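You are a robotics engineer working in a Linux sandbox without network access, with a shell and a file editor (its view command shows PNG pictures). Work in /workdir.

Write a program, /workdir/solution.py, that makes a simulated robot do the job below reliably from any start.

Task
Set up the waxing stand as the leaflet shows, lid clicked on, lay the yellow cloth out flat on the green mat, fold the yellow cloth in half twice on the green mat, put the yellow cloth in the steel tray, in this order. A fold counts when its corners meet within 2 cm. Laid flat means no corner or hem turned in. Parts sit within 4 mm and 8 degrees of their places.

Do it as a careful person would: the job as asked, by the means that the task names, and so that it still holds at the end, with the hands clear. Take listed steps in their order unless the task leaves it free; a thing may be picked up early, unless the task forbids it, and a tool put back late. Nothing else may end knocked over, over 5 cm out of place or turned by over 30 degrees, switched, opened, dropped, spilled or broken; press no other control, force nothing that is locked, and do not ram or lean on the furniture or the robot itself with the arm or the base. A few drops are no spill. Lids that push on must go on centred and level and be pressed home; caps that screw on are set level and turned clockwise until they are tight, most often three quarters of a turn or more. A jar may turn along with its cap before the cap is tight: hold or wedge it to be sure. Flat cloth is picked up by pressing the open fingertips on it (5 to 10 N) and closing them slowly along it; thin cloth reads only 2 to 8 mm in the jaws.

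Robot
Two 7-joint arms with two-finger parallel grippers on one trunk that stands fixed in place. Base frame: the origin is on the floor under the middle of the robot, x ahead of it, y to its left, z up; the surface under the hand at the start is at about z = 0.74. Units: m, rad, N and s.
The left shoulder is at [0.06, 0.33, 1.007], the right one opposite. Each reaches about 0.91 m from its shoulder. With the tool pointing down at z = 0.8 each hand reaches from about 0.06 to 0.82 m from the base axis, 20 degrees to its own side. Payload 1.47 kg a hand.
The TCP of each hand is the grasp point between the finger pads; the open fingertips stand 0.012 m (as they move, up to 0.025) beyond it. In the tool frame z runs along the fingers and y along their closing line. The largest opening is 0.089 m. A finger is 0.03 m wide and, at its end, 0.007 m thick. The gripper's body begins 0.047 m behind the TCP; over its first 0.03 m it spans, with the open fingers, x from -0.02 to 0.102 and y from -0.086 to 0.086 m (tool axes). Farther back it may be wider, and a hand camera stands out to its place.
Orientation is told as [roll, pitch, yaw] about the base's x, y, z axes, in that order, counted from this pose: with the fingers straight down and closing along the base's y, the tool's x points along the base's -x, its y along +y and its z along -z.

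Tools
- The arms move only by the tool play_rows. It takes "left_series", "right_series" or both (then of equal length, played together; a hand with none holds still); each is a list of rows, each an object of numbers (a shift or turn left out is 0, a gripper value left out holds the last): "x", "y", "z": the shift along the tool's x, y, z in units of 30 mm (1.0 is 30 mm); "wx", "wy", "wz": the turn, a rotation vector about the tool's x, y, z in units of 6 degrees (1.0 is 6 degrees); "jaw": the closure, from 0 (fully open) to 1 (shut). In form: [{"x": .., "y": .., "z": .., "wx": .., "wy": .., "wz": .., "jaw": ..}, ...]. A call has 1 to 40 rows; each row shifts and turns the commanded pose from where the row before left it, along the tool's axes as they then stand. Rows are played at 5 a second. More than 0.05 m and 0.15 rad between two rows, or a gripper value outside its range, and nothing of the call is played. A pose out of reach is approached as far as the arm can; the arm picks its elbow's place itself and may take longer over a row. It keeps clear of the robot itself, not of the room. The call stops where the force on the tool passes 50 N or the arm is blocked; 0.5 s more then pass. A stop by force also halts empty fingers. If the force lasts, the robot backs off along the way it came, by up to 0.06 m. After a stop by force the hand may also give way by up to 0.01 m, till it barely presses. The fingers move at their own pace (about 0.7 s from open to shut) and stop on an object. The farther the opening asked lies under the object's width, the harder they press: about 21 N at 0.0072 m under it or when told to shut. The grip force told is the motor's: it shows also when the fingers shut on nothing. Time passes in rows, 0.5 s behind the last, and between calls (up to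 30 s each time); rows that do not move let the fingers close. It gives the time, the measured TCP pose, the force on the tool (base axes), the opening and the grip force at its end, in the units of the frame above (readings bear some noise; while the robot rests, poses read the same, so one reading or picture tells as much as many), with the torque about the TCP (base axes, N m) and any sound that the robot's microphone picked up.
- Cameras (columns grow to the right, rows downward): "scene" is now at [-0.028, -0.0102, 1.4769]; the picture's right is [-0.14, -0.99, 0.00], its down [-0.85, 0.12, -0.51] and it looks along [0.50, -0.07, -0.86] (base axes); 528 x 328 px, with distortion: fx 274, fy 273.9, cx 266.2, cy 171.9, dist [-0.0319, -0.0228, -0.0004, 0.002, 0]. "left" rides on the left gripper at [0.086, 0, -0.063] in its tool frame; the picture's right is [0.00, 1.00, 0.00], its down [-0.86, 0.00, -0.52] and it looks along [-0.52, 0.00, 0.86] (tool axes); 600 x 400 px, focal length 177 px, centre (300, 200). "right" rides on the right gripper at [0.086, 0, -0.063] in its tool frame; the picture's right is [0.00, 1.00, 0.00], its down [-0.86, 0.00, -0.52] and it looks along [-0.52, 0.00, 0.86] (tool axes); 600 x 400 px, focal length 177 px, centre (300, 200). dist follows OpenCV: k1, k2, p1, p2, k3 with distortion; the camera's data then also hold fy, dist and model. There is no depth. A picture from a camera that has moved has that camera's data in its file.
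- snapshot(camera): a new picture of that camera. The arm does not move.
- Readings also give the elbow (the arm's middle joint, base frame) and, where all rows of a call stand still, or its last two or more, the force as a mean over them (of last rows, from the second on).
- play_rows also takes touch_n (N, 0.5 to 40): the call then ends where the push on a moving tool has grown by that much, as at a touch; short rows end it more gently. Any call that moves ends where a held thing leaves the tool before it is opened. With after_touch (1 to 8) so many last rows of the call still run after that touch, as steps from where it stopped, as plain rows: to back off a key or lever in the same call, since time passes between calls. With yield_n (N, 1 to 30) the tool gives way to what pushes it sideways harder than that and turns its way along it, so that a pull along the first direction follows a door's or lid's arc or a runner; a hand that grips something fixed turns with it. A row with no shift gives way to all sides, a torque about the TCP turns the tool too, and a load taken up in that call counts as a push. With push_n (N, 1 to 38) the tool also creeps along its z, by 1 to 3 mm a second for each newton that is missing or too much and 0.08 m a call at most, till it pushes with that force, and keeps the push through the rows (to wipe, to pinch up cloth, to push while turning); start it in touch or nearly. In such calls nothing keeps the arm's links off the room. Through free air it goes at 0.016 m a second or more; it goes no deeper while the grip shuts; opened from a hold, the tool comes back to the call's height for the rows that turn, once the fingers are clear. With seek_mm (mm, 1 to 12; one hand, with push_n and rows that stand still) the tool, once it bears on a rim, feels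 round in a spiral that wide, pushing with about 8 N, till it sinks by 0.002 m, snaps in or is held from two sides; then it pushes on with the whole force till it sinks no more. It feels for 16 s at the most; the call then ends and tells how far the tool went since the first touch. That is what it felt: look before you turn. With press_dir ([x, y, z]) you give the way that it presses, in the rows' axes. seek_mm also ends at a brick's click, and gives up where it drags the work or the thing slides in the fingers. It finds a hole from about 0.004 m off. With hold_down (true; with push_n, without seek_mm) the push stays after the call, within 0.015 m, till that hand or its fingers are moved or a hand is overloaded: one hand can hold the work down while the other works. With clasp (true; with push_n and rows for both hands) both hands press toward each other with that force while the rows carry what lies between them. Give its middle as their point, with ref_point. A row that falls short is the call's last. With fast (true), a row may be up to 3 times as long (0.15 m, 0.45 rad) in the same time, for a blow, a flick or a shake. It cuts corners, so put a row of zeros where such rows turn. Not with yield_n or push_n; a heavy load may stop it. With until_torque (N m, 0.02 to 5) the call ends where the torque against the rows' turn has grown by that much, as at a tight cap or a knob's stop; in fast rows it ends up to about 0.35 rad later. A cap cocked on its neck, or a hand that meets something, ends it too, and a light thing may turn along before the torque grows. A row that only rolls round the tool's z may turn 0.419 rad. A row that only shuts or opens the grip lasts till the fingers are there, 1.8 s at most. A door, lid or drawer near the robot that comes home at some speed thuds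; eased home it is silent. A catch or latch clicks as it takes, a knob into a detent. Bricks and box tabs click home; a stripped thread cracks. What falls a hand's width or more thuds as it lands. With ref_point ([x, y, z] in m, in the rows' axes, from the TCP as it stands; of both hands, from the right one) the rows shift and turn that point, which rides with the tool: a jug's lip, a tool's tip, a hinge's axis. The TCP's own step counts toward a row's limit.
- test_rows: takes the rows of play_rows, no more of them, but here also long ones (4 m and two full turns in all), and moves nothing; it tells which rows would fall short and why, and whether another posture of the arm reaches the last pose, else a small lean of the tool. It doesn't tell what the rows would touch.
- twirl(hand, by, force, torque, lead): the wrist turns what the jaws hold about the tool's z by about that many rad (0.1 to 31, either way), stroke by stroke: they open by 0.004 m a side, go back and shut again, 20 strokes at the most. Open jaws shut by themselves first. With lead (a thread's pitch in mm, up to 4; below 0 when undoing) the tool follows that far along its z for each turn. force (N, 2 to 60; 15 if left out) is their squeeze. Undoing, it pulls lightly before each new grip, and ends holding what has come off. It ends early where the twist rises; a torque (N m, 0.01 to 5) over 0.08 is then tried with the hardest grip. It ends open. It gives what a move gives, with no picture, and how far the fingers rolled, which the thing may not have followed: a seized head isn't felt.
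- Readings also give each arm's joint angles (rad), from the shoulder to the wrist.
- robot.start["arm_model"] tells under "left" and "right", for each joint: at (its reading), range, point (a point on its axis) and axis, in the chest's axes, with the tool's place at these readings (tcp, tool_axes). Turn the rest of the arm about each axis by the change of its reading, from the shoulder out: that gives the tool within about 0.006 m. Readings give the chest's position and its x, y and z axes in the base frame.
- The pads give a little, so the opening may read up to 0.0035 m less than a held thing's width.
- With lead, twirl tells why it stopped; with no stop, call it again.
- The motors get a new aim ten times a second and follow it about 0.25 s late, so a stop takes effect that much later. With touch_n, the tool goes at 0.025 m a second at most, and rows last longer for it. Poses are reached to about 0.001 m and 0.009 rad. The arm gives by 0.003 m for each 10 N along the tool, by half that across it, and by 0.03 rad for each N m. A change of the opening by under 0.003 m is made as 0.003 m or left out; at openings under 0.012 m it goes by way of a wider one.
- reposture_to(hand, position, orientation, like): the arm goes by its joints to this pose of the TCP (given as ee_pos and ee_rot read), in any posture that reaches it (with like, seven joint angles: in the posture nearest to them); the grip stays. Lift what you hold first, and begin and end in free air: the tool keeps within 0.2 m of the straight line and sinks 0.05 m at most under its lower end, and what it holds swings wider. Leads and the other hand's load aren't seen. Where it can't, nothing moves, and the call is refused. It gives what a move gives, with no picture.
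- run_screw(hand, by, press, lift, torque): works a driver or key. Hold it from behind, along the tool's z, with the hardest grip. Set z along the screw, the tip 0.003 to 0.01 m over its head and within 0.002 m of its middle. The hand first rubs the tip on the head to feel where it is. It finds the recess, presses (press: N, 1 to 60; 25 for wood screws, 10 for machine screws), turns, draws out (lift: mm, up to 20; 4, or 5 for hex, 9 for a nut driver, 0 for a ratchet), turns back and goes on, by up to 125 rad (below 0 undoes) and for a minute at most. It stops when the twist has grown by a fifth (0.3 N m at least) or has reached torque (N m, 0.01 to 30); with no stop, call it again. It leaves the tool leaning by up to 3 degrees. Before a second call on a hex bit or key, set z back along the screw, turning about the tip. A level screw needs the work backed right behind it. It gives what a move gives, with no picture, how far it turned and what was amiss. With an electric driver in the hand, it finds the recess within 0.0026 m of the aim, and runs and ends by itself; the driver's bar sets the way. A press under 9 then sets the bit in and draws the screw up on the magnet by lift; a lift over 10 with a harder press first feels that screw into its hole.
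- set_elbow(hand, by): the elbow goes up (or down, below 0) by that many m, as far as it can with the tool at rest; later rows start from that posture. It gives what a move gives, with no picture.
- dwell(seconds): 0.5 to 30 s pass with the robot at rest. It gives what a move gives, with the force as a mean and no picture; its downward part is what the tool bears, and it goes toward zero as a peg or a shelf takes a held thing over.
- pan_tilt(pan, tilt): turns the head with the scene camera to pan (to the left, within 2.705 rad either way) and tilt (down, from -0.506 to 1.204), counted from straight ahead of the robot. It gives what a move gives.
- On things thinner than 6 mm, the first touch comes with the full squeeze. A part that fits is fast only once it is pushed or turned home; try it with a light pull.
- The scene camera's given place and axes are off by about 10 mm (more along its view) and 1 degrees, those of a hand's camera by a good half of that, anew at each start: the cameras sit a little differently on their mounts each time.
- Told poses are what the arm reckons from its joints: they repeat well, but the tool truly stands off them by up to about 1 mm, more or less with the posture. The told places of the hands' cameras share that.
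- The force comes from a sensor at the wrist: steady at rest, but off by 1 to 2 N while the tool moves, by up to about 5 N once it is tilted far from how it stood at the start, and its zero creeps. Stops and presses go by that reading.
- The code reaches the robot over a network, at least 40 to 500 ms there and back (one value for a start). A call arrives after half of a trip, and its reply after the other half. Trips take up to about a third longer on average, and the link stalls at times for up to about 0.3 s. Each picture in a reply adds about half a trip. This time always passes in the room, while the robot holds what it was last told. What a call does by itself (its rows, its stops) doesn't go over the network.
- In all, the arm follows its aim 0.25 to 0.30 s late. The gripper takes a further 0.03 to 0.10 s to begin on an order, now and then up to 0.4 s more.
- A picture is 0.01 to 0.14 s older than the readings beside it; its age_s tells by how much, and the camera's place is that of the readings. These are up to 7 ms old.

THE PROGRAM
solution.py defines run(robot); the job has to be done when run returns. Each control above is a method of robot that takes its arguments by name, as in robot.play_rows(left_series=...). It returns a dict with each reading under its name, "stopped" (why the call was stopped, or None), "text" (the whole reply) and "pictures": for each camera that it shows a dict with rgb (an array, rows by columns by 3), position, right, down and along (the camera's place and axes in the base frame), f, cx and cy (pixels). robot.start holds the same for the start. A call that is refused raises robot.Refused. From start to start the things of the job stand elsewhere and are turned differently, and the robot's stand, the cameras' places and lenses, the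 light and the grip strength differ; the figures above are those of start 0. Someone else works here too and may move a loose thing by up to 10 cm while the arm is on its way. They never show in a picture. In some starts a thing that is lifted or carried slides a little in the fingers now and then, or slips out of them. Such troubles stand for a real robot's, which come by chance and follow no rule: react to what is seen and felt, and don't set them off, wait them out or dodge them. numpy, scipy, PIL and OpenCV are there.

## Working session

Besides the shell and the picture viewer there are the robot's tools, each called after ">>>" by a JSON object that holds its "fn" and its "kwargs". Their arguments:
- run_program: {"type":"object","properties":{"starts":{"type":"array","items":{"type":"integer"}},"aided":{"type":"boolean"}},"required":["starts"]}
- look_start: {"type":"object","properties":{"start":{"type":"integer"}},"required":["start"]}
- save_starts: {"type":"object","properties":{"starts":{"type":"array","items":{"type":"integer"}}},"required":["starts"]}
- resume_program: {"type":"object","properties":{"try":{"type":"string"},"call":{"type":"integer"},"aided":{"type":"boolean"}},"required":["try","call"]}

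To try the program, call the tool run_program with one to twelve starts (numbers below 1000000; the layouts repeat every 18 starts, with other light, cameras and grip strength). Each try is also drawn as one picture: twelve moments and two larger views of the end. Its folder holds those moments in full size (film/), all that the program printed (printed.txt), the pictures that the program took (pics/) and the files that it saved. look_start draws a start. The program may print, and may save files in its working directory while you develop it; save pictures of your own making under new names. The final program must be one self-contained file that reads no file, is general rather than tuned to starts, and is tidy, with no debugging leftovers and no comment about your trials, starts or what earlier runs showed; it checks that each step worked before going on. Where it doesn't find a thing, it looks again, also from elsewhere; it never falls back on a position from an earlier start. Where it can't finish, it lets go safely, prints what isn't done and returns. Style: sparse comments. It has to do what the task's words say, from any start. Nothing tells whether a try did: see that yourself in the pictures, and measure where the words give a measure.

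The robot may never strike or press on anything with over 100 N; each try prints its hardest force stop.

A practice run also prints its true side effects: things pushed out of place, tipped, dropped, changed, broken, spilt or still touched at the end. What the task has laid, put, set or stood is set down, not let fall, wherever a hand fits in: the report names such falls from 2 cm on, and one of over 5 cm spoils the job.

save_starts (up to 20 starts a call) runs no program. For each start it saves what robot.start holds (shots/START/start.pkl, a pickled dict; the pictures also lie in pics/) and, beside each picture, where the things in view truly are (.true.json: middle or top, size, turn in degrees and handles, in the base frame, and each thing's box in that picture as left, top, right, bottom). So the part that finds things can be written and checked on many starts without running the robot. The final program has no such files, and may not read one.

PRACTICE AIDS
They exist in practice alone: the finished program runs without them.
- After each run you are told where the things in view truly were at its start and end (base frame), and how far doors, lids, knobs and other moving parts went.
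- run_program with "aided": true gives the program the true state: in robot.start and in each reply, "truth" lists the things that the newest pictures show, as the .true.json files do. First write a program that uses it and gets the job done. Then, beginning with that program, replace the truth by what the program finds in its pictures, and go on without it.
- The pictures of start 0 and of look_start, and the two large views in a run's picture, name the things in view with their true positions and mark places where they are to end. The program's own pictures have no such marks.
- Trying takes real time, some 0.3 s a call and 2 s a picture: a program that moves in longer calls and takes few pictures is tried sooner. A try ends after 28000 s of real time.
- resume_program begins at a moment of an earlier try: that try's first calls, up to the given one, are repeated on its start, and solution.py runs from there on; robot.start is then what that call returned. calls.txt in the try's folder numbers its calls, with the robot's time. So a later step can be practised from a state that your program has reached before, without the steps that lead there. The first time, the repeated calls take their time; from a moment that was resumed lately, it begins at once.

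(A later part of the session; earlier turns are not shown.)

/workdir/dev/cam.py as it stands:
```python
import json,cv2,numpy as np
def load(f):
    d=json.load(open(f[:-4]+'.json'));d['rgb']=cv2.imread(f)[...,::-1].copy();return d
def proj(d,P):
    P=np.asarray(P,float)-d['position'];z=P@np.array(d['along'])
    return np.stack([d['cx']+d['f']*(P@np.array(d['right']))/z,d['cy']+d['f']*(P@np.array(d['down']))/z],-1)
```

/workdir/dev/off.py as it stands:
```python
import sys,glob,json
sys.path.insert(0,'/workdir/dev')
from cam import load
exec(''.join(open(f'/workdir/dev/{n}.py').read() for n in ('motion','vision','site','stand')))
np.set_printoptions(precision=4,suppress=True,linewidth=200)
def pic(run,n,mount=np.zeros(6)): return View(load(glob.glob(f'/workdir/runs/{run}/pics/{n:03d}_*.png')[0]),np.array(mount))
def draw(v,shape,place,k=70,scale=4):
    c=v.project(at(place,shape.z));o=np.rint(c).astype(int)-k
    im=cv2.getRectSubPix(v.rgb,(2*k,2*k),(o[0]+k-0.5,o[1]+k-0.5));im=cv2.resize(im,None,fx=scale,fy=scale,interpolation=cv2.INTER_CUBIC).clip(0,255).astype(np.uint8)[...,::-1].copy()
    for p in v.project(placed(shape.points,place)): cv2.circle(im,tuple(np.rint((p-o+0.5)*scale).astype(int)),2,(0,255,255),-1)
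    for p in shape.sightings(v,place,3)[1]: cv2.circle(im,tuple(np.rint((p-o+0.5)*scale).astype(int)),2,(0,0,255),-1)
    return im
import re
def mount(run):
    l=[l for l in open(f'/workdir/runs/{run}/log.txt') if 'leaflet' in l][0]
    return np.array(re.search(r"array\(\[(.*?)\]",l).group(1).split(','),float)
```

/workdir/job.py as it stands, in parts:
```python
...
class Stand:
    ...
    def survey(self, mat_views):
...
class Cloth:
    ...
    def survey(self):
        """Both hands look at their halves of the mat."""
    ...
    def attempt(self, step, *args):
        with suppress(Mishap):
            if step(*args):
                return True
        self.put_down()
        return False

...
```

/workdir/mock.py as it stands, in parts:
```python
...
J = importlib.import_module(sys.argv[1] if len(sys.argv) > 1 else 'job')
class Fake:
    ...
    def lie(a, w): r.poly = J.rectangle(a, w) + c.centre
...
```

```bash
cd /workdir && sed -n 30,60p mock.py; sed -n 1380,1560p job.py
```

```text
        return s.reply(pictures={camera: pic})
    def __getattr__(s, n): return lambda **k: s.reply()
for mat in ((0.435, -0.055), (0.685, -0.055), (0.385, -0.205)):
    r = Fake(); site = J.Site(J.Body(r)); site.mat = np.r_[mat, 0.02]; c = J.Cloth(site); b = site.body
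    c.tray = np.r_[mat[0] - 0.05, mat[1] - 0.35, 0.1]; c.find_tray = lambda: None
    def lie(a, w): r.poly = J.rectangle(a, w) + c.centre
    site.park(*J.HANDS)
    lie(0.314, 0.314); s = c.survey(); print('flat', c.is_flat(s), round(s.share, 3))
    print(' draw', bool(c.draw_flat(s)), 'anew', c.attempt(c.lay_anew, *c.next_hem(s, None)))
    print(' fold1', c.attempt(c.fold_once, s)); pe = c.parted_evenly; c.parted_evenly = lambda *a: pe(*a) or True
    print(' fold1', c.attempt(c.fold_once, s))
    lie(0.16, 0.314); s = c.survey(); print(' once', c.is_folded(s, 1), 'fold2', c.attempt(c.fold_again, s))
    lie(0.16, 0.16); s = c.survey(); print(' twice', c.is_folded(s, 2), 'away', c.put_away(s)[1])
    for hands in (['left'], ['right'], ['left', 'right'], []):
        c.survey(); b.follow(c.pair(0, 0.95, 0.28, J.YAWS), jaw=0); 
        if hands: b.grip(hands, [1])
        c.put_down(); print(' down', hands, [(b.aim[h].p.round(2), round(b.aim[h].yaw, 2), round(J.wrist_room(h, b.aim[h].p, b.aim[h].yaw), 2)) for h in J.HANDS])
    lie(0.1, 0.1); print(' open', c.attempt(c.open_up, True)); lie(0.1, 0.36); print(' open', c.attempt(c.open_up, True), c.attempt(c.open_up, False), r.n)
    J.let_go_safely(site)
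            if self.tray is None or self.over_rim(point)[0] < 0.03:
                self.tray = next(iter(TRAY.search([view], point - 0.12, point + 0.12)), self.tray)
            seen = Silhouette([view], point, 0.27, z, least=0.45)
            if seen and seen.whole and self.tray is not None:
                break
            point = seen.centre if seen else self.find()
        if not seen or self.tray is None:
            raise Trouble(f'the {"steel tray" if seen else "yellow cloth"} is not to be seen')
        self.whereabouts = seen.centre
        return seen

    def over_rim(self, point):
        """How far the point lies outside the tray's rim, and the way along the rim there."""
        local = turned(point - self.tray[:2], -self.tray[2])
        return np.abs(local).max() - 0.109, heading(self.tray[2] + np.pi / 2 * (abs(local[0]) > abs(local[1])))

    def pinch_heap(self, place, way, yaw=None):
        return self.pinch({'right': Pinch.around(place, way, 0.044, yaw)}, top=TABLE + 0.03, firm=0.0018)

    def take_tip(self, favoured=(0, 0)):
        """Takes the cloth with the right hand by the tip that sticks out most; gives the way from there into it."""
        def merit(tip):
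            reach = np.linalg.norm(tip - SHOULDER['right'][:2])
            return np.linalg.norm(tip - middle) + tip @ favoured - 3 * max(0, reach - 0.74, 0.3 - reach)

        for attempt in range(5):
            seen = self.view_heap()
            middle = self.tray[:2] if self.over_rim(seen.centre)[0] < 0 else seen.centre
            tip, inward = max((seen.tip(way, 0.06) for way in circle(1.0)), key=lambda t: merit(t[0]))
            place = tip + (0.038 + 0.01 * attempt) * inward
            outside, along = self.over_rim(place)
            if abs(outside) > 0.04:
                place, along = place + 0.005 * inward, turned(inward, np.pi / 4)
            yaw = -1.45 * np.pi - wrap(np.pi / 2 - bearing(inward))
            if self.pinch_heap(place, along, yaw):
                return inward
            self.let_go('right')
        raise Trouble('the cloth could not be picked up')

    def take_tail(self):
        """Draws the cloth out till it lies long, and takes its tail."""
        for attempt in range(4):
            if attempt % 2:
                place = self.view_heap().thickest()
                self.pinch_heap(place, self.over_rim(place)[1])
            else:
                self.take_tip()
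            self.trail('right', self.body.aim['right'].yaw)
            self.let_go('right', away=(0, -0.04))
            if np.ptp(self.view_heap().edge[:, 1]) > 0.25:
                break
        return self.take_tip((0, 1))

    def trail(self, hand, yaw):
        """Lets the cloth hang from the hand and draws it out over the mat; gives where its tail will be."""
        here, side = self.body.aim[hand], SIDE[hand]
        ahead, aside = np.interp(self.centre[0], (0.4, 0.65), (0.04, -0.1)), 0.16 if hand == 'left' else -0.35
        start, end = self.spot(ahead, -0.13 * side, 1.19), self.spot(ahead, aside, 0.84)
        over = at((here.p + start) / 2 if here.p[1] > self.centre[1] - 0.2 or here.p[2] > 0.82 else here.p, start[2])
        limits = sorted([azimuth(hand, start) + 5.9 * side, azimuth(hand, end) + 0.25 * side])
        yaw = np.clip(wrap(yaw - side * np.pi) + side * np.pi, *limits)
        self.carry({hand: [self.held(hand, over, here.yaw), self.held(hand, start, yaw)]}, step=0.04)
        self.body.call('dwell', seconds=4)
        self.carry({hand: [self.held(hand, p, yaw) for p in np.linspace(start - 0.06 * UP, end, 4)]}, step=0.04)
        self.whereabouts = end[:2] - [0, 0.18 * side]
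        return end[:2] + [0.02, -0.31 * side]

    def corner_pinch(self, hand, seen, way, end, flap, turn=0.0, least=0.0):
        """A pinch by a corner, its ridge along the hem between the hands; None unless the corner lies open."""
        if not seen:
            return None
        corner, hems = seen.corner(way)
        along, inward = hems[::SIDE[hand] * end]
        lengths = seen.straight(corner, along, inward), seen.straight(corner, inward, along)
        clean = abs(along @ inward) < (0.22 if least else 0.35) and lengths[0] > 1.5 * least and lengths[1] > least
        point = corner + flap * along + 0.013 * inward
        if clean and np.linalg.norm(point - SHOULDER[hand][:2]) < 0.77:
            return Pinch.around(point, along, 0.039, YAWS[hand] + turn)
        return None

    @staticmethod
    def tip_pinch(hand, seen, way, end, turn=0.0):
        """The like for a corner that doesn't lie open."""
        tip, inward = seen.tip(way)
        return Pinch.around(tip + 0.04 * inward, turned(inward, -SIDE[hand] * end * np.pi / 4), 0.04, YAWS[hand] + turn)

    def pair(self, ahead, z, gap, yaws):
        return {h: [self.held(h, self.spot(ahead, side * gap / 2, z), yaws[h])] for h, side in SIDE.items()}

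    def tension(self):
        return (self.body.force('right') - self.body.force('left'))[1] / 2

    def hang(self, ahead, depth, apart, yaws):
        """Lifts the cloth till it hangs taut between the hands; gives their height and distance."""
        body, top = self.body, MAT_TOP + SHUT + depth + 0.015
        between = (body.aim['left'].p - body.aim['right'].p)[:2]
        if np.linalg.norm(between) < 0.245:
            spread = (0.255 * unit(between) - between) / 2
            self.carry({h: [self.held(h, body.aim[h].p + at(side * spread, 0.015), body.aim[h].yaw)]
                        for h, side in SIDE.items()})
        here = {h: body.aim[h] for h in HANDS}
        gap = np.clip(np.linalg.norm(here['left'].p - here['right'].p) - 0.015, 0.25, apart)
        there = self.pair(ahead, top, gap, yaws)
        for turn in (0.5, 1, 0):
            routes = {h: [self.held(h, (here[h].p + p.p) / 2 + 0.03 * UP, here[h].toward(p, turn).yaw), p]
                      for h, (p,) in there.items()}
            if all(hands_apart(dict(zip(HANDS, pair))) > 0.004 for pair in zip(*body.steps(routes, 0.05).values())):
                break
        else:
            raise Mishap('the hands are in the way of each other')
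        self.carry(routes, rest=2)
        slack = self.tension()
        while gap < apart - 0.001:
            gap = min(apart, gap + 0.009)
            self.carry(self.pair(ahead, top, gap, yaws), rest=2)
            if self.tension() > slack + 1.2:
                gap -= 0.005
                break
        return top, gap

    def lay(self, begin, end, depth, apart, yaws, roll=0.0):
        begin, end = np.clip([begin, end], 0.23 - self.centre[0], [0.88, 0.9] - self.centre[0])
        top, gap = self.hang(begin, depth, apart, yaws)
        if roll:
            rolled = self.pair(begin + 0.12 * roll, top, gap, yaws)
            self.carry({h: [drawn_in(h, swung(p, [roll, 0]))] for h, (p,) in rolled.items()}, rest=4)
            self.carry(self.pair(begin, top, gap, yaws))
        for share in (0, 0.5, 1):
            self.carry(self.pair(begin + share * (end - begin), top - 0.025 + share * (0.85 - top), gap, yaws))
        return gap

    def open_up(self, seen, first):
        """From any state to lying roughly open: one corner trails, the next two hang from the diagonal."""
        end, turn = self.end, self.end * np.pi / 4
        self.aside('left')
        if not seen:
            inward = self.take_tip()
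        elif first and 0.23 < seen.share < 0.33:  # folded twice: its corners lie at the near left
            inward = self.take_tip((-1, 1))
        else:
            inward = self.take_tail()
        face_up = self.body.aim['right'].yaw + np.pi / 2 - bearing(inward)
        for twist, last in ((1.3, False), (0.9, False), (1.6, True)):
            seen = self.look_at('left', self.trail('right', face_up + twist), np.pi / 2)
            if not seen:
                return False
            pinch = self.corner_pinch('left', seen, [0, 1], end, 0.047, turn, 0.05)
            if last and not pinch:
                pinch = self.tip_pinch('left', seen, [0, 1], end, turn)
            if pinch and self.pinch({'left': pinch}):
                break
            self.aside('left')
        else:
            return False
        yaws = {'left': np.pi / 2 + turn, 'right': self.body.aim['right'].yaw}
        self.lay(0.19 * end, -0.11 * end, 0.26, 0.36, yaws, 0.8 * (end < 0))
        self.let_go('right', away=(-0.01 * end, -0.07))
        seen = self.look_at('right', self.spot(0.07 * end, -0.02, 0), turn - np.pi / 2)
        if not seen:
            return False
        pinch = self.corner_pinch('right', seen, [end, -0.3], end, 0.047, turn, 0.04)
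        return self.lay_anew({'right': pinch or self.tip_pinch('right', seen, [end, -0.3], end, turn)}, end)

    def lay_down(self, end):
        """Lays the hanging cloth down toward that end of the mat; the free hem, at the other end, comes out clean."""
        gap = self.lay(-0.21 * end, 0.09 * end, CLOTH - 0.04, CLOTH - 0.03, YAWS)
        self.carry(self.pair(np.clip(0.18 * end, 0.26 - self.centre[0], 0.82 - self.centre[0]), 0.785, gap, YAWS))
        self.let_go(*HANDS, away=(0.01 * end, 0))
        return True

    def hem_pinches(self, seen, end, strict):
        """Pinches by the corners of the hem at that end: both corners must lie open, or, if not strict, one."""
        pinches = {h: self.corner_pinch(h, seen, [end, side], end, FLAP) for h, side in SIDE.items()}
        if not (all if strict else any)(pinches.values()):
            return None
        pinches = {h: p or self.tip_pinch(h, seen, [end, SIDE[h]], end) for h, p in pinches.items()}
        apart = np.linalg.norm(pinches['left'].middle - pinches['right'].middle)
        return pinches if (0.258 if strict else 0.225) < apart < CLOTH + 0.004 else None

    def lay_anew(self, pinches, end):
        return self.pinch(pinches) and self.lay_down(end)
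```

```bash
cd /workdir && python3 - <<'E'
s=open('mock.py').read()
i=s.index("    lie(0.1, 0.1); print(' open'"); j=s.index("    J.let_go_safely")
s=s[:i]+"""    lie(0.1, 0.1); s = c.survey(); print(' open', c.attempt(c.open_up, s, False)); lie(0.16, 0.16); s = c.survey(); print(' open', c.attempt(c.open_up, s, True), c.attempt(c.open_up, None, False), r.n)\n"""+s[j:]
open('mock.py','w').write(s)
E
timeout 100 python3 mock.py 2>&1 | grep -v down; sed -n 1765,1852p job.py
```

```text
flat True 1.023
 draw True anew True
 fold1 True
 fold1 True
 once True fold2 True
 twice True away False
 open True
 open True True 768
flat True 1.023
 draw True anew True
 fold1 True
 fold1 True
 once True fold2 True
 twice True away False
 open True
 open True True 768
flat True 1.023
 draw True anew True
 fold1 True
 fold1 True
 once True fold2 True
 twice True away False
 open True
 open True True 800
        short, blunt = [self.shortfall(seen, first) for first in (0, 1)], self.outline(seen)[1]
        return blunt.max() < 0.0105 + self.slack / 2 and np.max(short) < 0.013 + self.slack and self.on_mat(seen)

    def is_folded(self, seen, times):
        """Layers that miss each other make the outline larger, by half of what they miss by."""
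        if not seen:
            return False
        over = self.outline(seen, begin=0.015, end=0.07)[0] - [CLOTH / times, CLOTH / 2] * 2
        small = seen.share < (0.532, 0.2775)[times - 1] + 2 * self.slack
        most = np.array([0.0155, 0.0135 + 0.002 * times, 0.0155, 0.0155]) + self.slack
        return small and -0.015 < over.min() and all(over < most)

    def attempt(self, step, *args):
        with suppress(Mishap):
            if step(*args):
                return True
        self.put_down()
        return False

    def next_hem(self, seen, held):
        """The pinches and the end for laying the cloth down anew; best is the hem that wasn't held last."""
        if not seen:
            return None
        if seen.share > 0.6:
            first = -held if held else self.end
            choices = [(first, True), (-first, True), (first, False), (-first, False)]
        else:
            choices = [(-1, False)] if held is None and 0.42 < seen.share < 0.56 else []
        for end, strict in choices:
            pinches = self.hem_pinches(seen, end, strict)
            if pinches:
                return pinches, end
        return None

    def lay_out(self, seen):
        """Opens the cloth up and lays it down by one hem and the other till it lies flat."""
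        held, passes = None, 0
        ready = bool(seen) and seen.share > 0.9 and not self.is_flat(seen)
        for _ in range(18):
            if ready:
                seen = self.draw_flat(seen)
            if seen and self.is_flat(seen):
                return seen
            if self.body.state['clock'] > TIME_LIMIT:
                break
            self.slack += 0.0003 * ready
            hem = self.next_hem(seen, held) if passes < 6 else None
            if hem:
                laid, held, passes = self.attempt(self.lay_anew, *hem), hem[1], passes + 1
            else:
                laid, held, passes = self.attempt(self.open_up, seen, held is None), self.end, 0
            seen = self.survey()
            ready = laid and held != self.end and seen.share > 0.82
        raise Trouble('the cloth could not be laid out flat in time')

    def fold_twice(self, seen):
        """Gives the outline that is left, and whether it is that of the cloth folded twice."""
        for times, step in ((1, self.fold_once), (2, self.fold_again)):
            done = self.attempt(step, seen)
            seen = self.survey()
            if not (done and self.is_folded(seen, times)):
                return seen, False
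        return seen, True

    def put_away(self, seen):
        """Gives the outline that is left, and whether it is that of the folded cloth in the tray."""
        self.aside('left')
        for deep in (0.031, 0.035, 0.039):
            self.find_tray()
            self.attempt(self.stow, seen, deep)
            seen = self.view_heap(LYING + 0.002)
            if max(self.over_rim(p)[0] for p in seen.edge[::10]) < 0:
                return seen, self.is_folded(seen, 2)
            if not self.is_folded(seen, 2):
                break
        return seen, False

    def finish(self):
        seen = None
        for _ in range(7):
            seen, done = self.fold_twice(self.lay_out(seen))
            if done:
                seen, done = self.put_away(seen)
            if done:
                return
            self.slack += 0.0007
        raise Trouble('the corners of the folded cloth do not meet')
```

>>> {"fn": "run_program", "kwargs": {"starts": [180,181,182,183,184,185,186,187,188,189,190,191]}}

```text
start 180: the program ran to its end; ended at 775 s after 338 calls; force stops 0; side effects: none; picture: runs/125_start180/film.png
truly, at the start (base frame, m): wax pot middle [0.537, 0.386, 0.769], turned -16.0 degrees; felt dauber middle [0.383, 0.382, 0.777], turned -5.0 degrees; billet rest middle [0.43, 0.245, 0.767], turned 23.0 degrees; billet rest middle [0.6, 0.287, 0.767], turned -104.0 degrees; sample billet middle [0.55, 0.465, 0.752], turned 175.0 degrees; pot lid middle [0.51, 0.237, 0.748], turned -161.0 degrees; yellow cloth middle [0.429, -0.445, 0.763], its own corners [[0.423, -0.402, 0.745], [0.339, -0.497, 0.774], [0.42, -0.467, 0.774], [0.565, -0.412, 0.741]], 28% lying open; green mat top [0.435, -0.055, 0.743], turned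 -90.0 degrees; wax tray top [0.403, -0.431, 0.744], turned -117.0 degrees; steel tray middle [0.403, -0.431, 0.752], turned -117.0 degrees; leaflet middle [0.789, 0.153, 0.873], turned -90.0 degrees
truly, at the end (base frame, m): wax pot middle [0.321, 0.366, 0.777], turned -20.0 degrees; felt dauber middle [0.321, 0.367, 0.811], turned -20.0 degrees; billet rest middle [0.32, 0.185, 0.775], turned -90.0 degrees; billet rest middle [0.32, 0.274, 0.775], turned -90.0 degrees; sample billet middle [0.321, 0.231, 0.8], turned -90.0 degrees; pot lid middle [0.321, 0.366, 0.806], turned -176.0 degrees; yellow cloth middle [0.399, -0.434, 0.747], its own corners [[0.359, -0.344, 0.749], [0.372, -0.329, 0.755], [0.376, -0.33, 0.75], [0.373, -0.335, 0.745]], 27% lying open; green mat top [0.435, -0.055, 0.743], turned -90.0 degrees; wax tray top [0.402, -0.431, 0.744], turned -117.0 degrees; steel tray middle [0.402, -0.431, 0.752], turned -117.0 degrees
The stand is set up, and the cloth lies folded in the tray.

start 181: the program ran to its end; ended at 1354 s after 681 calls; force stops 0; side effects: none; picture: runs/125_start181/film.png
truly, at the start (base frame, m): wax pot middle [0.611, 0.297, 0.769], turned 100.0 degrees; felt dauber middle [0.787, 0.364, 0.777], turned -57.0 degrees; billet rest middle [0.67, 0.366, 0.767], turned 3.0 degrees; billet rest middle [0.548, 0.354, 0.767], turned 21.0 degrees; sample billet middle [0.752, 0.532, 0.752], turned 158.0 degrees; pot lid middle [0.632, 0.469, 0.748], turned 85.0 degrees; yellow cloth middle [0.579, -0.31, 0.763], its own corners [[0.543, -0.287, 0.745], [0.561, -0.412, 0.774], [0.59, -0.331, 0.774], [0.642, -0.185, 0.741]], 28% lying open; green mat top [0.585, 0.045, 0.743], turned -90.0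 degrees; wax tray top [0.551, -0.322, 0.744], turned -67.0 degrees; steel tray middle [0.551, -0.322, 0.752], turned -67.0 degrees
truly, at the end (base frame, m): wax pot middle [0.471, 0.465, 0.777], turned 93.0 degrees; felt dauber middle [0.471, 0.467, 0.811], turned -91.0 degrees; billet rest middle [0.47, 0.285, 0.775], turned 90.0 degrees; billet rest middle [0.471, 0.375, 0.775], turned 90.0 degrees; sample billet middle [0.47, 0.331, 0.8], turned -90.0 degrees; pot lid middle [0.471, 0.465, 0.806], turned 84.0 degrees; yellow cloth middle [0.551, -0.322, 0.749], its own corners [[0.446, -0.278, 0.748], [0.455, -0.275, 0.755], [0.457, -0.287, 0.756], [0.462, -0.285, 0.745]], 26% lying open; green mat top [0.585, 0.045, 0.743], turned -90.0 degrees; wax tray top [0.552, -0.322, 0.744], turned -67.0 degrees; steel tray middle [0.552, -0.322, 0.752], turned -67.0 degrees
The stand is set up, and the cloth lies folded in the tray.

start 182: the program ran to its end; ended at 672 s after 348 calls; force stops 0; side effects: none; picture: runs/125_start182/film.png
truly, at the start (base frame, m): wax pot middle [0.701, 0.365, 0.769], turned 83.0 degrees; felt dauber middle [0.529, 0.352, 0.777], turned 49.0 degrees; billet rest middle [0.607, 0.37, 0.767], turned 159.0 degrees; billet rest middle [0.496, 0.576, 0.767], turned -34.0 degrees; sample billet middle [0.61, 0.521, 0.752], turned -78.0 degrees; pot lid middle [0.716, 0.48, 0.748], turned 97.0 degrees; yellow cloth middle [0.589, -0.305, 0.763], its own corners [[0.555, -0.279, 0.745], [0.562, -0.406, 0.774], [0.598, -0.327, 0.775], [0.662, -0.186, 0.741]], 28% lying open; green mat top [0.535, 0.045, 0.743], turned -90.0 degrees; steel tray middle [0.56, -0.314, 0.752], turned -72.0 degrees
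truly, at the end (base frame, m): wax pot middle [0.42, 0.464, 0.777], turned 89.0 degrees; felt dauber middle [0.419, 0.464, 0.811], turned 49.0 degrees; billet rest middle [0.42, 0.375, 0.775], turned -90.0 degrees; billet rest middle [0.419, 0.285, 0.775], turned -90.0 degrees; sample billet middle [0.419, 0.329, 0.8], turned -90.0 degrees; pot lid middle [0.42, 0.464, 0.806], turned -120.0 degrees; yellow cloth middle [0.564, -0.319, 0.747], its own corners [[0.471, -0.266, 0.753], [0.477, -0.272, 0.756], [0.471, -0.268, 0.746], [0.485, -0.27, 0.752]], 26% lying open; green mat top [0.535, 0.045, 0.743], turned -90.0 degrees; wax tray top [0.56, -0.314, 0.744], turned -72.0 degrees; steel tray middle [0.56, -0.314, 0.752], turned -72.0 degrees
The stand is set up, and the cloth lies folded in the tray.

start 183: the program ran to its end; ended at 445 s after 219 calls; force stops 0; side effects: none; picture: runs/125_start183/film.png
truly, at the start (base frame, m): wax pot middle [0.668, 0.324, 0.769], turned -151.0 degrees; felt dauber middle [0.482, 0.424, 0.777], turned -149.0 degrees; billet rest middle [0.518, 0.512, 0.767], turned -102.0 degrees; billet rest middle [0.57, 0.411, 0.767], turned -175.0 degrees; sample billet middle [0.655, 0.567, 0.752], turned -101.0 degrees; pot lid middle [0.642, 0.42, 0.748], turned -179.0 degrees; yellow cloth middle [0.484, -0.259, 0.763], its own corners [[0.457, -0.226, 0.745], [0.436, -0.351, 0.774], [0.489, -0.282, 0.774], [0.582, -0.158, 0.741]], 28% lying open; green mat top [0.485, 0.095, 0.743], turned -90.0 degrees; wax tray top [0.454, -0.261, 0.744], turned -84.0 degrees; steel tray middle [0.454, -0.261, 0.752], turned -84.0 degrees
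truly, at the end (base frame, m): wax pot middle [0.371, 0.516, 0.777], turned -151.0 degrees; felt dauber middle [0.371, 0.515, 0.811], turned -149.0 degrees; billet rest middle [0.37, 0.425, 0.775], turned -90.0 degrees; billet rest middle [0.369, 0.335, 0.775], turned -90.0 degrees; sample billet middle [0.655, 0.567, 0.752], turned -101.0 degrees; pot lid middle [0.371, 0.516, 0.806], turned -179.0 degrees; yellow cloth middle [0.484, -0.259, 0.763], its own corners [[0.457, -0.226, 0.745], [0.436, -0.351, 0.774], [0.489, -0.282, 0.774], [0.582, -0.158, 0.741]], 28% lying open; green mat top [0.485, 0.095, 0.743], turned -90.0 degrees; wax tray top [0.454, -0.261, 0.744], turned -84.0 degrees; steel tray middle [0.454, -0.261, 0.752], turned -84.0 degrees
Stopped because the billet is not to be found. Not done: setting up the waxing stand; laying the cloth out flat, folding it twice and putting it in the tray.

start 184: the program ran to its end; ended at 918 s after 421 calls; force stops 0; side effects: none; picture: runs/125_start184/film.png
truly, at the start (base frame, m): wax pot middle [0.55, 0.23, 0.769], turned -114.0 degrees; felt dauber middle [0.403, 0.469, 0.777], turned 83.0 degrees; billet rest middle [0.614, 0.436, 0.767], turned 129.0 degrees; billet rest middle [0.428, 0.322, 0.767], turned 110.0 degrees; sample billet middle [0.57, 0.336, 0.752], turned -4.0 degrees; pot lid middle [0.431, 0.243, 0.748], turned -30.0 degrees; yellow cloth middle [0.407, -0.399, 0.763], its own corners [[0.386, -0.362, 0.745], [0.343, -0.481, 0.774], [0.407, -0.423, 0.774], [0.521, -0.317, 0.741]], 28% lying open; green mat top [0.435, -0.055, 0.743], turned -90.0 degrees; wax tray top [0.377, -0.396, 0.744], turned -95.0 degrees; steel tray middle [0.377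, -0.396, 0.752], turned -95.0 degrees; leaflet middle [0.807, 0.193, 0.873], turned -91.0 degrees
truly, at the end (base frame, m): wax pot middle [0.321, 0.366, 0.777], turned -114.0 degrees; felt dauber middle [0.321, 0.367, 0.811], turned 85.0 degrees; billet rest middle [0.321, 0.185, 0.775], turned 90.0 degrees; billet rest middle [0.32, 0.276, 0.775], turned 90.0 degrees; sample billet middle [0.32, 0.23, 0.8], turned 90.0 degrees; pot lid middle [0.321, 0.366, 0.806], turned -15.0 degrees; yellow cloth middle [0.378, -0.386, 0.747], its own corners [[0.305, -0.313, 0.75], [0.315, -0.295, 0.749], [0.317, -0.295, 0.748], [0.313, -0.311, 0.745]], 27% lying open; green mat top [0.435, -0.055, 0.743], turned -90.0 degrees; wax tray top [0.377, -0.396, 0.744], turned -95.0 degrees; steel tray middle [0.377, -0.396, 0.752], turned -95.0 degrees
The stand is set up, and the cloth lies folded in the tray.

start 185: the program ran to its end; ended at 205 s after 104 calls; force stops 0; side effects: none; picture: runs/125_start185/film.png
truly, at the start (base frame, m): wax pot middle [0.645, 0.593, 0.769], turned 171.0 degrees; felt dauber middle [0.558, 0.319, 0.777], turned 96.0 degrees; billet rest middle [0.49, 0.291, 0.767], turned -19.0 degrees; billet rest middle [0.683, 0.303, 0.767], turned 90.0 degrees; sample billet middle [0.665, 0.46, 0.752], turned 140.0 degrees; pot lid middle [0.53, 0.524, 0.748], turned 108.0 degrees; yellow cloth middle [0.611, -0.279, 0.763], its own corners [[0.587, -0.243, 0.745], [0.553, -0.365, 0.774], [0.613, -0.302, 0.774], [0.719, -0.189, 0.741]], 28% lying open; green mat top [0.535, 0.045, 0.743], turned -90.0 degrees; wax tray top [0.581, -0.278, 0.744], turned -90.0 degrees; steel tray middle [0.581, -0.278, 0.752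], turned -90.0 degrees
truly, at the end (base frame, m): wax pot middle [0.589, 0.651, 0.765], turned -163.0 degrees; felt dauber middle [0.558, 0.319, 0.777], turned 96.0 degrees; billet rest middle [0.49, 0.291, 0.767], turned -19.0 degrees; billet rest middle [0.683, 0.303, 0.767], turned 90.0 degrees; sample billet middle [0.665, 0.46, 0.752], turned 140.0 degrees; pot lid middle [0.53, 0.524, 0.748], turned 108.0 degrees; yellow cloth middle [0.611, -0.279, 0.763], its own corners [[0.587, -0.243, 0.745], [0.553, -0.365, 0.774], [0.613, -0.302, 0.774], [0.719, -0.189, 0.741]], 28% lying open; green mat top [0.535, 0.045, 0.743], turned -90.0 degrees; wax tray top [0.581, -0.278, 0.744], turned -90.0 degrees; steel tray middle [0.581, -0.278, 0.752], turned -90.0 degrees
Stopped because the pot is not to be found. Not done: setting up the waxing stand; laying the cloth out flat, folding it twice and putting it in the tray.

start 186: the program ran to its end; ended at 647 s after 331 calls; force stops 0; side effects: none; picture: runs/125_start186/film.png
truly, at the start (base frame, m): wax pot middle [0.514, 0.243, 0.769], turned 152.0 degrees; felt dauber middle [0.409, 0.48, 0.777], turned 164.0 degrees; billet rest middle [0.532, 0.176, 0.767], turned -77.0 degrees; billet rest middle [0.621, 0.212, 0.767], turned -132.0 degrees; sample billet middle [0.519, 0.385, 0.752], turned 12.0 degrees; pot lid middle [0.414, 0.307, 0.748], turned -92.0 degrees; yellow cloth middle [0.5, -0.439, 0.763], its own corners [[0.485, -0.398, 0.745], [0.424, -0.509, 0.774], [0.496, -0.462, 0.774], [0.626, -0.377, 0.741]], 28% lying open; green mat top [0.435, -0.055, 0.743], turned -90.0 degrees; wax tray top [0.471, -0.431, 0.744], turned -104.0 degrees; steel tray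 middle [0.471, -0.431, 0.752], turned -104.0 degrees; leaflet middle [0.794, 0.258, 0.873], turned -89.0 degrees
truly, at the end (base frame, m): wax pot middle [0.321, 0.364, 0.777], turned 146.0 degrees; felt dauber middle [0.321, 0.364, 0.811], turned 164.0 degrees; billet rest middle [0.321, 0.185, 0.775], turned -90.0 degrees; billet rest middle [0.32, 0.275, 0.775], turned -91.0 degrees; sample billet middle [0.321, 0.229, 0.8], turned -90.0 degrees; pot lid middle [0.321, 0.364, 0.806], turned -91.0 degrees; yellow cloth middle [0.471, -0.437, 0.746], its own corners [[0.418, -0.35, 0.749], [0.417, -0.342, 0.747], [0.418, -0.344, 0.746], [0.418, -0.346, 0.745]], 26% lying open; green mat top [0.435, -0.055, 0.743], turned -90.0 degrees; wax tray top [0.471, -0.431, 0.744], turned -104.0 degrees; steel tray middle [0.471, -0.431, 0.752], turned -104.0 degrees
The stand is set up, and the cloth lies folded in the tray.

start 187: the program ran to its end; ended at 627 s after 318 calls; force stops 0; side effects: none; picture: runs/125_start187/film.png
truly, at the start (base frame, m): wax pot middle [0.547, 0.395, 0.769], turned -122.0 degrees; felt dauber middle [0.718, 0.409, 0.777], turned -68.0 degrees; billet rest middle [0.712, 0.299, 0.767], turned 15.0 degrees; billet rest middle [0.624, 0.395, 0.767], turned -35.0 degrees; sample billet middle [0.67, 0.582, 0.752], turned 122.0 degrees; pot lid middle [0.614, 0.305, 0.748], turned -35.0 degrees; yellow cloth middle [0.595, -0.335, 0.763], its own corners [[0.573, -0.298, 0.745], [0.533, -0.418, 0.774], [0.596, -0.359, 0.774], [0.707, -0.251, 0.741]], 28% lying open; green mat top [0.535, 0.045, 0.743], turned -90.0 degrees; wax tray top [0.565, -0.333, 0.744], turned -93.0 degrees
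truly, at the end (base frame, m): wax pot middle [0.421, 0.466, 0.777], turned -108.0 degrees; felt dauber middle [0.422, 0.466, 0.811], turned -70.0 degrees; billet rest middle [0.42, 0.285, 0.775], turned 90.0 degrees; billet rest middle [0.42, 0.376, 0.775], turned -90.0 degrees; sample billet middle [0.421, 0.332, 0.8], turned -90.0 degrees; pot lid middle [0.421, 0.466, 0.806], turned -32.0 degrees; yellow cloth middle [0.561, -0.324, 0.747], its own corners [[0.489, -0.237, 0.746], [0.483, -0.256, 0.75], [0.489, -0.253, 0.745], [0.498, -0.237, 0.746]], 26% lying open; green mat top [0.535, 0.045, 0.743], turned -90.0 degrees; wax tray top [0.565, -0.333, 0.744], turned -93.0 degrees; steel tray middle [0.565, -0.333, 0.752], turned -93.0 degrees
The stand is set up, and the cloth lies folded in the tray.

start 188: the program ran to its end; ended at 1916 s after 861 calls; force stops 2, the hardest at 50 N; side effects: none; picture: runs/125_start188/film.png
truly, at the start (base frame, m): wax pot middle [0.471, 0.232, 0.769], turned -89.0 degrees; felt dauber middle [0.387, 0.569, 0.777], turned -8.0 degrees; billet rest middle [0.611, 0.266, 0.767], turned -148.0 degrees; billet rest middle [0.477, 0.403, 0.767], turned 87.0 degrees; sample billet middle [0.57, 0.505, 0.752], turned 125.0 degrees; pot lid middle [0.507, 0.325, 0.748], turned -149.0 degrees; yellow cloth middle [0.564, -0.359, 0.763], its own corners [[0.53, -0.333, 0.745], [0.536, -0.46, 0.774], [0.573, -0.382, 0.775], [0.639, -0.241, 0.741]], 28% lying open; green mat top [0.485, -0.005, 0.743], turned -90.0 degrees; wax tray top [0.535, -0.368, 0.744], turned -72.0 degrees; steel tray middle [0.535, -0.368, 0.752], turned -72.0 degrees
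truly, at the end (base frame, m): wax pot middle [0.37, 0.416, 0.777], turned -85.0 degrees; felt dauber middle [0.37, 0.417, 0.811], turned -9.0 degrees; billet rest middle [0.369, 0.236, 0.775], turned -90.0 degrees; billet rest middle [0.369, 0.325, 0.775], turned 90.0 degrees; sample billet middle [0.368, 0.282, 0.8], turned -90.0 degrees; pot lid middle [0.37, 0.416, 0.806], turned -119.0 degrees; yellow cloth middle [0.539, -0.374, 0.748], its own corners [[0.439, -0.324, 0.745], [0.451, -0.32, 0.748], [0.449, -0.321, 0.746], [0.454, -0.323, 0.755]], 26% lying open; green mat top [0.485, -0.005, 0.743], turned -90.0 degrees; wax tray top [0.535, -0.368, 0.744], turned -72.0 degrees; steel tray middle [0.535, -0.368, 0.752], turned -72.0 degrees
The stand is set up, and the cloth lies folded in the tray.

start 189: the program ran to its end; ended at 699 s after 403 calls; force stops 0; side effects: none; picture: runs/125_start189/film.png
truly, at the start (base frame, m): wax pot middle [0.485, 0.148, 0.769], turned -152.0 degrees; felt dauber middle [0.293, 0.392, 0.777], turned 164.0 degrees; billet rest middle [0.426, 0.244, 0.767], turned 126.0 degrees; billet rest middle [0.558, 0.216, 0.767], turned 167.0 degrees; sample billet middle [0.392, 0.393, 0.752], turned 78.0 degrees; pot lid middle [0.371, 0.15, 0.748], turned 165.0 degrees; yellow cloth middle [0.448, -0.466, 0.763], its own corners [[0.429, -0.427, 0.745], [0.38, -0.544, 0.774], [0.447, -0.49, 0.774], [0.566, -0.39, 0.741]], 28% lying open; green mat top [0.385, -0.105, 0.743], turned -90.0 degrees; wax tray top [0.418, -0.461, 0.744], turned -98.0 degrees; steel tray middle [0.418, -0.461, 0.752], turned -98.0 degrees; leaflet middle [0.729, 0.172, 0.873], turned -80.0 degrees
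truly, at the end (base frame, m): wax pot middle [0.27, 0.314, 0.777], turned -156.0 degrees; felt dauber middle [0.271, 0.315, 0.811], turned 165.0 degrees; billet rest middle [0.271, 0.135, 0.775], turned 90.0 degrees; billet rest middle [0.27, 0.225, 0.775], turned -90.0 degrees; sample billet middle [0.271, 0.179, 0.8], turned 90.0 degrees; pot lid middle [0.27, 0.314, 0.806], turned 134.0 degrees; yellow cloth middle [0.421, -0.451, 0.748], its own corners [[0.358, -0.37, 0.749], [0.365, -0.354, 0.747], [0.366, -0.356, 0.745], [0.362, -0.371, 0.745]], 26% lying open; green mat top [0.385, -0.105, 0.743], turned -90.0 degrees; wax tray top [0.418, -0.461, 0.744], turned -98.0 degrees; steel tray middle [0.418, -0.461, 0.752], turned -98.0 degrees
The stand is set up, and the cloth lies folded in the tray.

start 190: the program ran to its end; ended at 669 s after 349 calls; force stops 0; side effects: none; picture: runs/125_start190/film.png
truly, at the start (base frame, m): wax pot middle [0.689, 0.415, 0.769], turned -100.0 degrees; felt dauber middle [0.52, 0.531, 0.777], turned 131.0 degrees; billet rest middle [0.529, 0.301, 0.767], turned -112.0 degrees; billet rest middle [0.659, 0.318, 0.767], turned -106.0 degrees; sample billet middle [0.657, 0.25, 0.752], turned 3.0 degrees; pot lid middle [0.588, 0.406, 0.748], turned 67.0 degrees; yellow cloth middle [0.496, -0.368, 0.763], its own corners [[0.472, -0.333, 0.745], [0.438, -0.454, 0.774], [0.498, -0.392, 0.774], [0.604, -0.28, 0.741]], 28% lying open; green mat top [0.535, -0.005, 0.743], turned -90.0 degrees; wax tray top [0.466, -0.368, 0.744], turned -91.0 degrees; steel tray middle [0.466, -0.368, 0.752], turned -91.0 degrees
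truly, at the end (base frame, m): wax pot middle [0.421, 0.415, 0.777], turned -95.0 degrees; felt dauber middle [0.422, 0.415, 0.811], turned 133.0 degrees; billet rest middle [0.42, 0.324, 0.775], turned -90.0 degrees; billet rest middle [0.42, 0.235, 0.775], turned -90.0 degrees; sample billet middle [0.421, 0.281, 0.8], turned -90.0 degrees; pot lid middle [0.421, 0.415, 0.806], turned 66.0 degrees; yellow cloth middle [0.464, -0.361, 0.746], its own corners [[0.384, -0.292, 0.745], [0.392, -0.284, 0.752], [0.391, -0.282, 0.748], [0.386, -0.286, 0.748]], 27% lying open; green mat top [0.535, -0.005, 0.743], turned -90.0 degrees; wax tray top [0.466, -0.368, 0.744], turned -91.0 degrees; steel tray middle [0.466, -0.368, 0.752], turned -91.0 degrees
The stand is set up, and the cloth lies folded in the tray.

start 191: the program ran to its end; ended at 365 s after 161 calls; force stops 0; side effects: none; picture: runs/125_start191/film.png
truly, at the start (base frame, m): wax pot middle [0.614, 0.203, 0.769], turned -5.0 degrees; felt dauber middle [0.618, 0.379, 0.777], turned 164.0 degrees; billet rest middle [0.637, 0.287, 0.767], turned -31.0 degrees; billet rest middle [0.711, 0.268, 0.767], turned 129.0 degrees; sample billet middle [0.748, 0.431, 0.752], turned -36.0 degrees; pot lid middle [0.711, 0.193, 0.748], turned 0.0 degrees; yellow cloth middle [0.639, -0.41, 0.763], its own corners [[0.602, -0.388, 0.745], [0.623, -0.513, 0.774], [0.651, -0.431, 0.774], [0.699, -0.283, 0.741]], 28% lying open; green mat top [0.585, -0.055, 0.743], turned -90.0 degrees; wax tray top [0.612, -0.422, 0.744], turned -66.0 degrees; steel tray middle [0.612, -0.422, 0.752], turned -66.0 degrees
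truly, at the end (base frame, m): wax pot middle [0.471, 0.365, 0.777], turned -39.0 degrees; felt dauber middle [0.616, 0.373, 0.759], turned 151.0 degrees; billet rest middle [0.637, 0.287, 0.767], turned -31.0 degrees; billet rest middle [0.711, 0.268, 0.767], turned 129.0 degrees; sample billet middle [0.748, 0.431, 0.752], turned -36.0 degrees; pot lid middle [0.471, 0.365, 0.806], turned -137.0 degrees; yellow cloth middle [0.639, -0.41, 0.763], its own corners [[0.602, -0.388, 0.745], [0.623, -0.513, 0.774], [0.651, -0.431, 0.774], [0.699, -0.283, 0.741]], 28% lying open; green mat top [0.585, -0.055, 0.743], turned -90.0 degrees; steel tray middle [0.612, -0.422, 0.752], turned -66.0 degrees
Stopped because the dauber is not to be found. Not done: setting up the waxing stand; laying the cloth out flat, folding it twice and putting it in the tray.
```

```bash
cd /workdir; for s in 185 191 183; do echo == $s; ls runs/125_start$s/pics | grep png | tr '\n' ' '; echo; done; sed -n 30,62p runs/125_start185/calls.txt | tr '\n' ';'; echo; sed -n 66,125p runs/125_start191/calls.txt | tr '\n' ';'; cat off.py l3.py; (for s in 180 184 187 189 186 190 182; do python3 off.py 125_start$s > off_$s.txt 2>&1 & done; wait; tail -n 6 off_18[0-9].txt off_190.txt)
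```

```text
== 185
000_left.png 000_right.png 000_scene.png 015_scene.png 017_left.png 020_left.png 022_left.png 025_left.png 027_left.png 030_left.png 032_left.png 035_left.png 038_left.png 040_left.png 043_left.png 045_left.png 054_left.png 057_left.png 059_left.png 062_left.png 064_left.png 067_left.png 069_left.png 072_left.png 074_left.png 077_left.png 080_left.png 082_left.png 085_left.png 087_left.png 090_left.png 092_left.png 095_left.png 097_left.png 100_left.png 102_left.png 105_left.png 107_left.png 110_left.png 112_left.png 114_left.png 118_left.png 120_left.png 123_left.png 125_left.png 127_left.png 
== 191
000_left.png 000_right.png 000_scene.png 017_scene.png 019_left.png 022_left.png 024_left.png 027_left.png 030_left.png 032_left.png 035_left.png 038_left.png 041_left.png 043_left.png 046_left.png 048_left.png 063_left.png 065_left.png 068_left.png 077_left.png 079_left.png 082_left.png 084_left.png 087_left.png 089_left.png 092_left.png 112_left.png 114_left.png 117_left.png 119_left.png 122_left.png 124_left.png 126_left.png 129_left.png 131_left.png 133_left.png 136_left.png 138_left.png 141_left.png 143_left.png 145_left.png 147_left.png 150_left.png 152_left.png 154_left.png 157_left.png 159_left.png 161_left.png 163_left.png 166_left.png 168_left.png 170_left.png 173_left.png 176_left.png 178_left.png 180_left.png 182_left.png 185_left.png 187_left.png 189_left.png 191_left.png 194_left.png 
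== 183
000_left.png 000_right.png 000_scene.png 015_scene.png 017_left.png 020_left.png 022_left.png 025_left.png 027_left.png 030_left.png 032_left.png 035_left.png 038_left.png 040_left.png 043_left.png 046_left.png 048_left.png 051_left.png 053_left.png 056_left.png 059_left.png 061_left.png 075_left.png 078_left.png 080_left.png 102_left.png 104_left.png 106_left.png 120_left.png 123_left.png 125_left.png 139_left.png 141_left.png 144_left.png 146_left.png 148_left.png 151_left.png 153_left.png 161_left.png 163_left.png 165_left.png 168_left.png 170_left.png 172_left.png 174_left.png 187_left.png 189_left.png 191_left.png 194_left.png 196_left.png 198_left.png 200_left.png 202_left.png 205_left.png 208_left.png 210_left.png 214_left.png 217_left.png 219_left.png 221_left.png 223_left.png 226_left.png 228_left.png 230_left.png 233_left.png 236_left.png 240_left.png 242_left.png 244_left.png 246_left.png 248_left.png 250_left.png 253_left.png 255_left.png 
30 52.2 s snapshot;31 54.5 s play_rows;32 54.6 s snapshot;33 60.1 s play_rows;34 60.1 s snapshot;35 62.6 s play_rows;36 62.7 s snapshot;37 65.3 s play_rows;38 68.0 s play_rows;39 68.8 s play_rows;40 69.8 s play_rows;41 71.4 s play_rows;42 73.2 s play_rows;43 73.2 s snapshot;44 77.7 s play_rows;45 77.8 s snapshot;46 81.6 s play_rows;47 81.7 s snapshot;48 87.1 s play_rows;49 87.2 s snapshot;50 89.8 s play_rows;51 89.9 s snapshot;52 94.7 s play_rows;53 94.7 s snapshot;54 98.8 s play_rows;55 98.8 s snapshot;56 103.5 s play_rows;57 103.5 s snapshot;58 107.4 s play_rows;59 107.4 s snapshot;60 109.3 s play_rows;61 109.3 s snapshot;62 117.4 s play_rows;
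66 146.5 s play_rows;67 147.0 s snapshot;68 152.0 s play_rows;69 152.4 s snapshot;70 157.1 s play_rows;71 157.5 s snapshot;72 159.8 s play_rows;73 163.1 s play_rows;74 164.2 s play_rows;75 165.6 s play_rows;76 169.5 s play_rows;77 172.7 s play_rows;78 174.0 s play_rows;79 175.4 s play_rows;80 176.7 s play_rows;81 178.0 s play_rows;82 179.4 s play_rows;83 180.7 s play_rows;84 181.8 s play_rows;85 184.0 s play_rows;86 185.6 s play_rows;87 188.1 s play_rows;88 188.5 s snapshot;89 191.3 s play_rows;90 191.7 s snapshot;91 195.8 s play_rows;92 196.2 s snapshot;93 200.5 s play_rows;94 200.9 s snapshot;95 206.9 s play_rows;96 207.2 s snapshot;97 209.6 s play_rows;98 210.0 s snapshot;99 215.1 s play_rows;100 215.4 s snapshot;101 219.6 s play_rows;102 220.0 s snapshot;103 225.2 s play_rows;104 225.5 s snapshot;105 229.9 s play_rows;106 230.3 s snapshot;107 233.0 s play_rows;108 233.4 s snapshot;109 238.5 s play_rows;110 238.9 s snapshot;111 246.3 s play_rows;112 246.7 s snapshot;113 251.0 s play_rows;114 251.4 s snapshot;115 255.7 s play_rows;116 256.1 s snapshot;117 258.4 s play_rows;118 258.8 s snapshot;119 263.7 s play_rows;120 264.1 s snapshot;121 267.9 s play_rows;122 268.2 s snapshot;123 272.6 s play_rows;124 273.0 s snapshot;125 278.9 s play_rows;import sys, json, numpy as np, cv2, importlib
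import plans
J = plans.J
def hview(f, mount=np.zeros(6), width=0.002):
    p = json.load(open(f[:-4] + '.json')); p['rgb'] = cv2.imread(f)[..., ::-1]; v = J.View(p, mount)
    if 'scene' not in f:
        A = np.array([p['right'], p['down'], p['along']]).T; R = A @ np.array([[0, 1, 0], [-0.857, 0, -0.515], [-0.515, 0, 0.857]]); P = np.array(p['position']) - R @ J.CAMERA
        for box in [*J.hand_boxes(width)[:6], np.array([(-0.03, -0.056, -0.056), (0.032, 0.056, -0.045)])]: v.hide(J.box_corners(box) @ R.T + P)
    return v
def setup(run):
    d = 'runs/' + run; S = plans.shots(d); site = J.Site(None)
    site.mat = np.r_[plans.MATS[int(d.split('start')[1]) % 18], 0]
    for h in J.HANDS: assert site.calibrate(h, [hview(s[2]) for s in S if h in s[2]][:5])
    c = J.Cloth(site); by = {s[0]: s[2] for s in S}
    V = lambda n: hview(by[n], site.mounts[by[n].split('_')[-1][:-4]])
    sil = lambda n: J.Silhouette([V(n), V(n + 1)], site.mat[:2], 0.25)
    surveys = [s[0] for s, t in zip(S, S[1:]) if t[0] == s[0] + 1 and json.load(open(s[2][:-4] + '.json'))['position'][2] > 0.93]
    return site, c, V, sil, surveys
if __name__ == '__main__':
    for run in sys.argv[1:]:
        site, c, V, sil, surveys = setup(run)
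        for n in surveys:
            s = sil(n)
            if s and s.share < 0.6:
                t = 1 if s.share > 0.4 else 2
                print(run, n, t, ((c.outline(s, begin=0.015, end=0.07)[0] - [J.CLOTH / t, J.CLOTH / 2] * 2) * 1000).round(), round(s.share, 3), c.is_folded(s, t))
import off, plans, sys, json, numpy as np
J = off.J
run = sys.argv[1]; site, c, V, sil, sv = off.setup(run); S = plans.shots('runs/' + run); by = {s[0]: s[2] for s in S}
calls = [l.split() for l in open('runs/' + run + '/calls.txt') if l[0].isdigit()]
for s, t in zip(S, S[1:]):
    if t[0] == s[0] + 1 and s[0] not in sv:
        P = {}
        for k in (s[0], t[0]):
            p = json.load(open(by[k][:-4] + '.json')); A = np.array([p['right'], p['down'], p['along']]).T; R = A @ np.array([[0, 1, 0], [-0.857, 0, -0.515], [-0.515, 0, 0.857]])
            P[k] = (np.array(p['position']) - R @ J.CAMERA + J.SHUT * R[:, 2], R)
        near, far = sorted(P, key=lambda k: P[k][0][0])
        if P[far][0][0] - P[near][0][0] < 0.08: continue
        out = J.unit((P[near][0] - P[far][0])[:2]); way = -J.across(out); res = []
        for k, o in ((near, out), (far, -out)):
            v = V(k); pt = P[k][0][:2]; L = []
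            for sign in (1, -1):
                q = J.Silhouette([v], pt + sign * 0.115 * way - 0.02 * o, 0.08, least=0.2)
                L.append(round(1000 * sign * way @ (q.crossing(pt - 0.02 * o, sign * way) - pt)))
            res += [L, sum(L), 'lean', P[k][1][:2, 2].round(3), 'z', P[k][0][2].round(4)]
        dt = np.diff([float(c_[1]) for c_ in calls[s[0] - 16:s[0] - 3]])[::-1]; it = int(np.argmax(dt > 1.85))
        print(run, s[0], 'iters', it, *res)
==> off_180.txt <==
125_start180 289 1 [-4.  5. 10.  4.] 0.51 True
125_start180 317 2 [-0.  7.  4.  4.] 0.265 True

==> off_182.txt <==
125_start182 297 1 [-1.  5.  8.  3.] 0.509 True
125_start182 326 2 [ 5. 11.  2.  4.] 0.269 True

==> off_184.txt <==
125_start184 282 1 [0. 6. 9. 6.] 0.518 True
125_start184 316 1 [-21.   1. -22.   4.] 0.473 False
125_start184 368 1 [-0.  6. 11.  4.] 0.521 True
125_start184 401 2 [2. 6. 5. 5.] 0.262 True

==> off_186.txt <==
125_start186 284 1 [1. 5. 6. 3.] 0.515 True
125_start186 311 2 [3. 7. 4. 5.] 0.267 True

==> off_187.txt <==
125_start187 268 1 [1. 5. 8. 4.] 0.514 True
125_start187 298 2 [5. 7. 7. 6.] 0.27 True

==> off_189.txt <==
125_start189 344 1 [4. 6. 9. 4.] 0.517 True
125_start189 381 2 [ 4.  4.  8. -1.] 0.263 True

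==> off_190.txt <==
125_start190 293 1 [5. 4. 8. 4.] 0.52 True
125_start190 328 2 [ 3. 10.  4.  7.] 0.267 True
```

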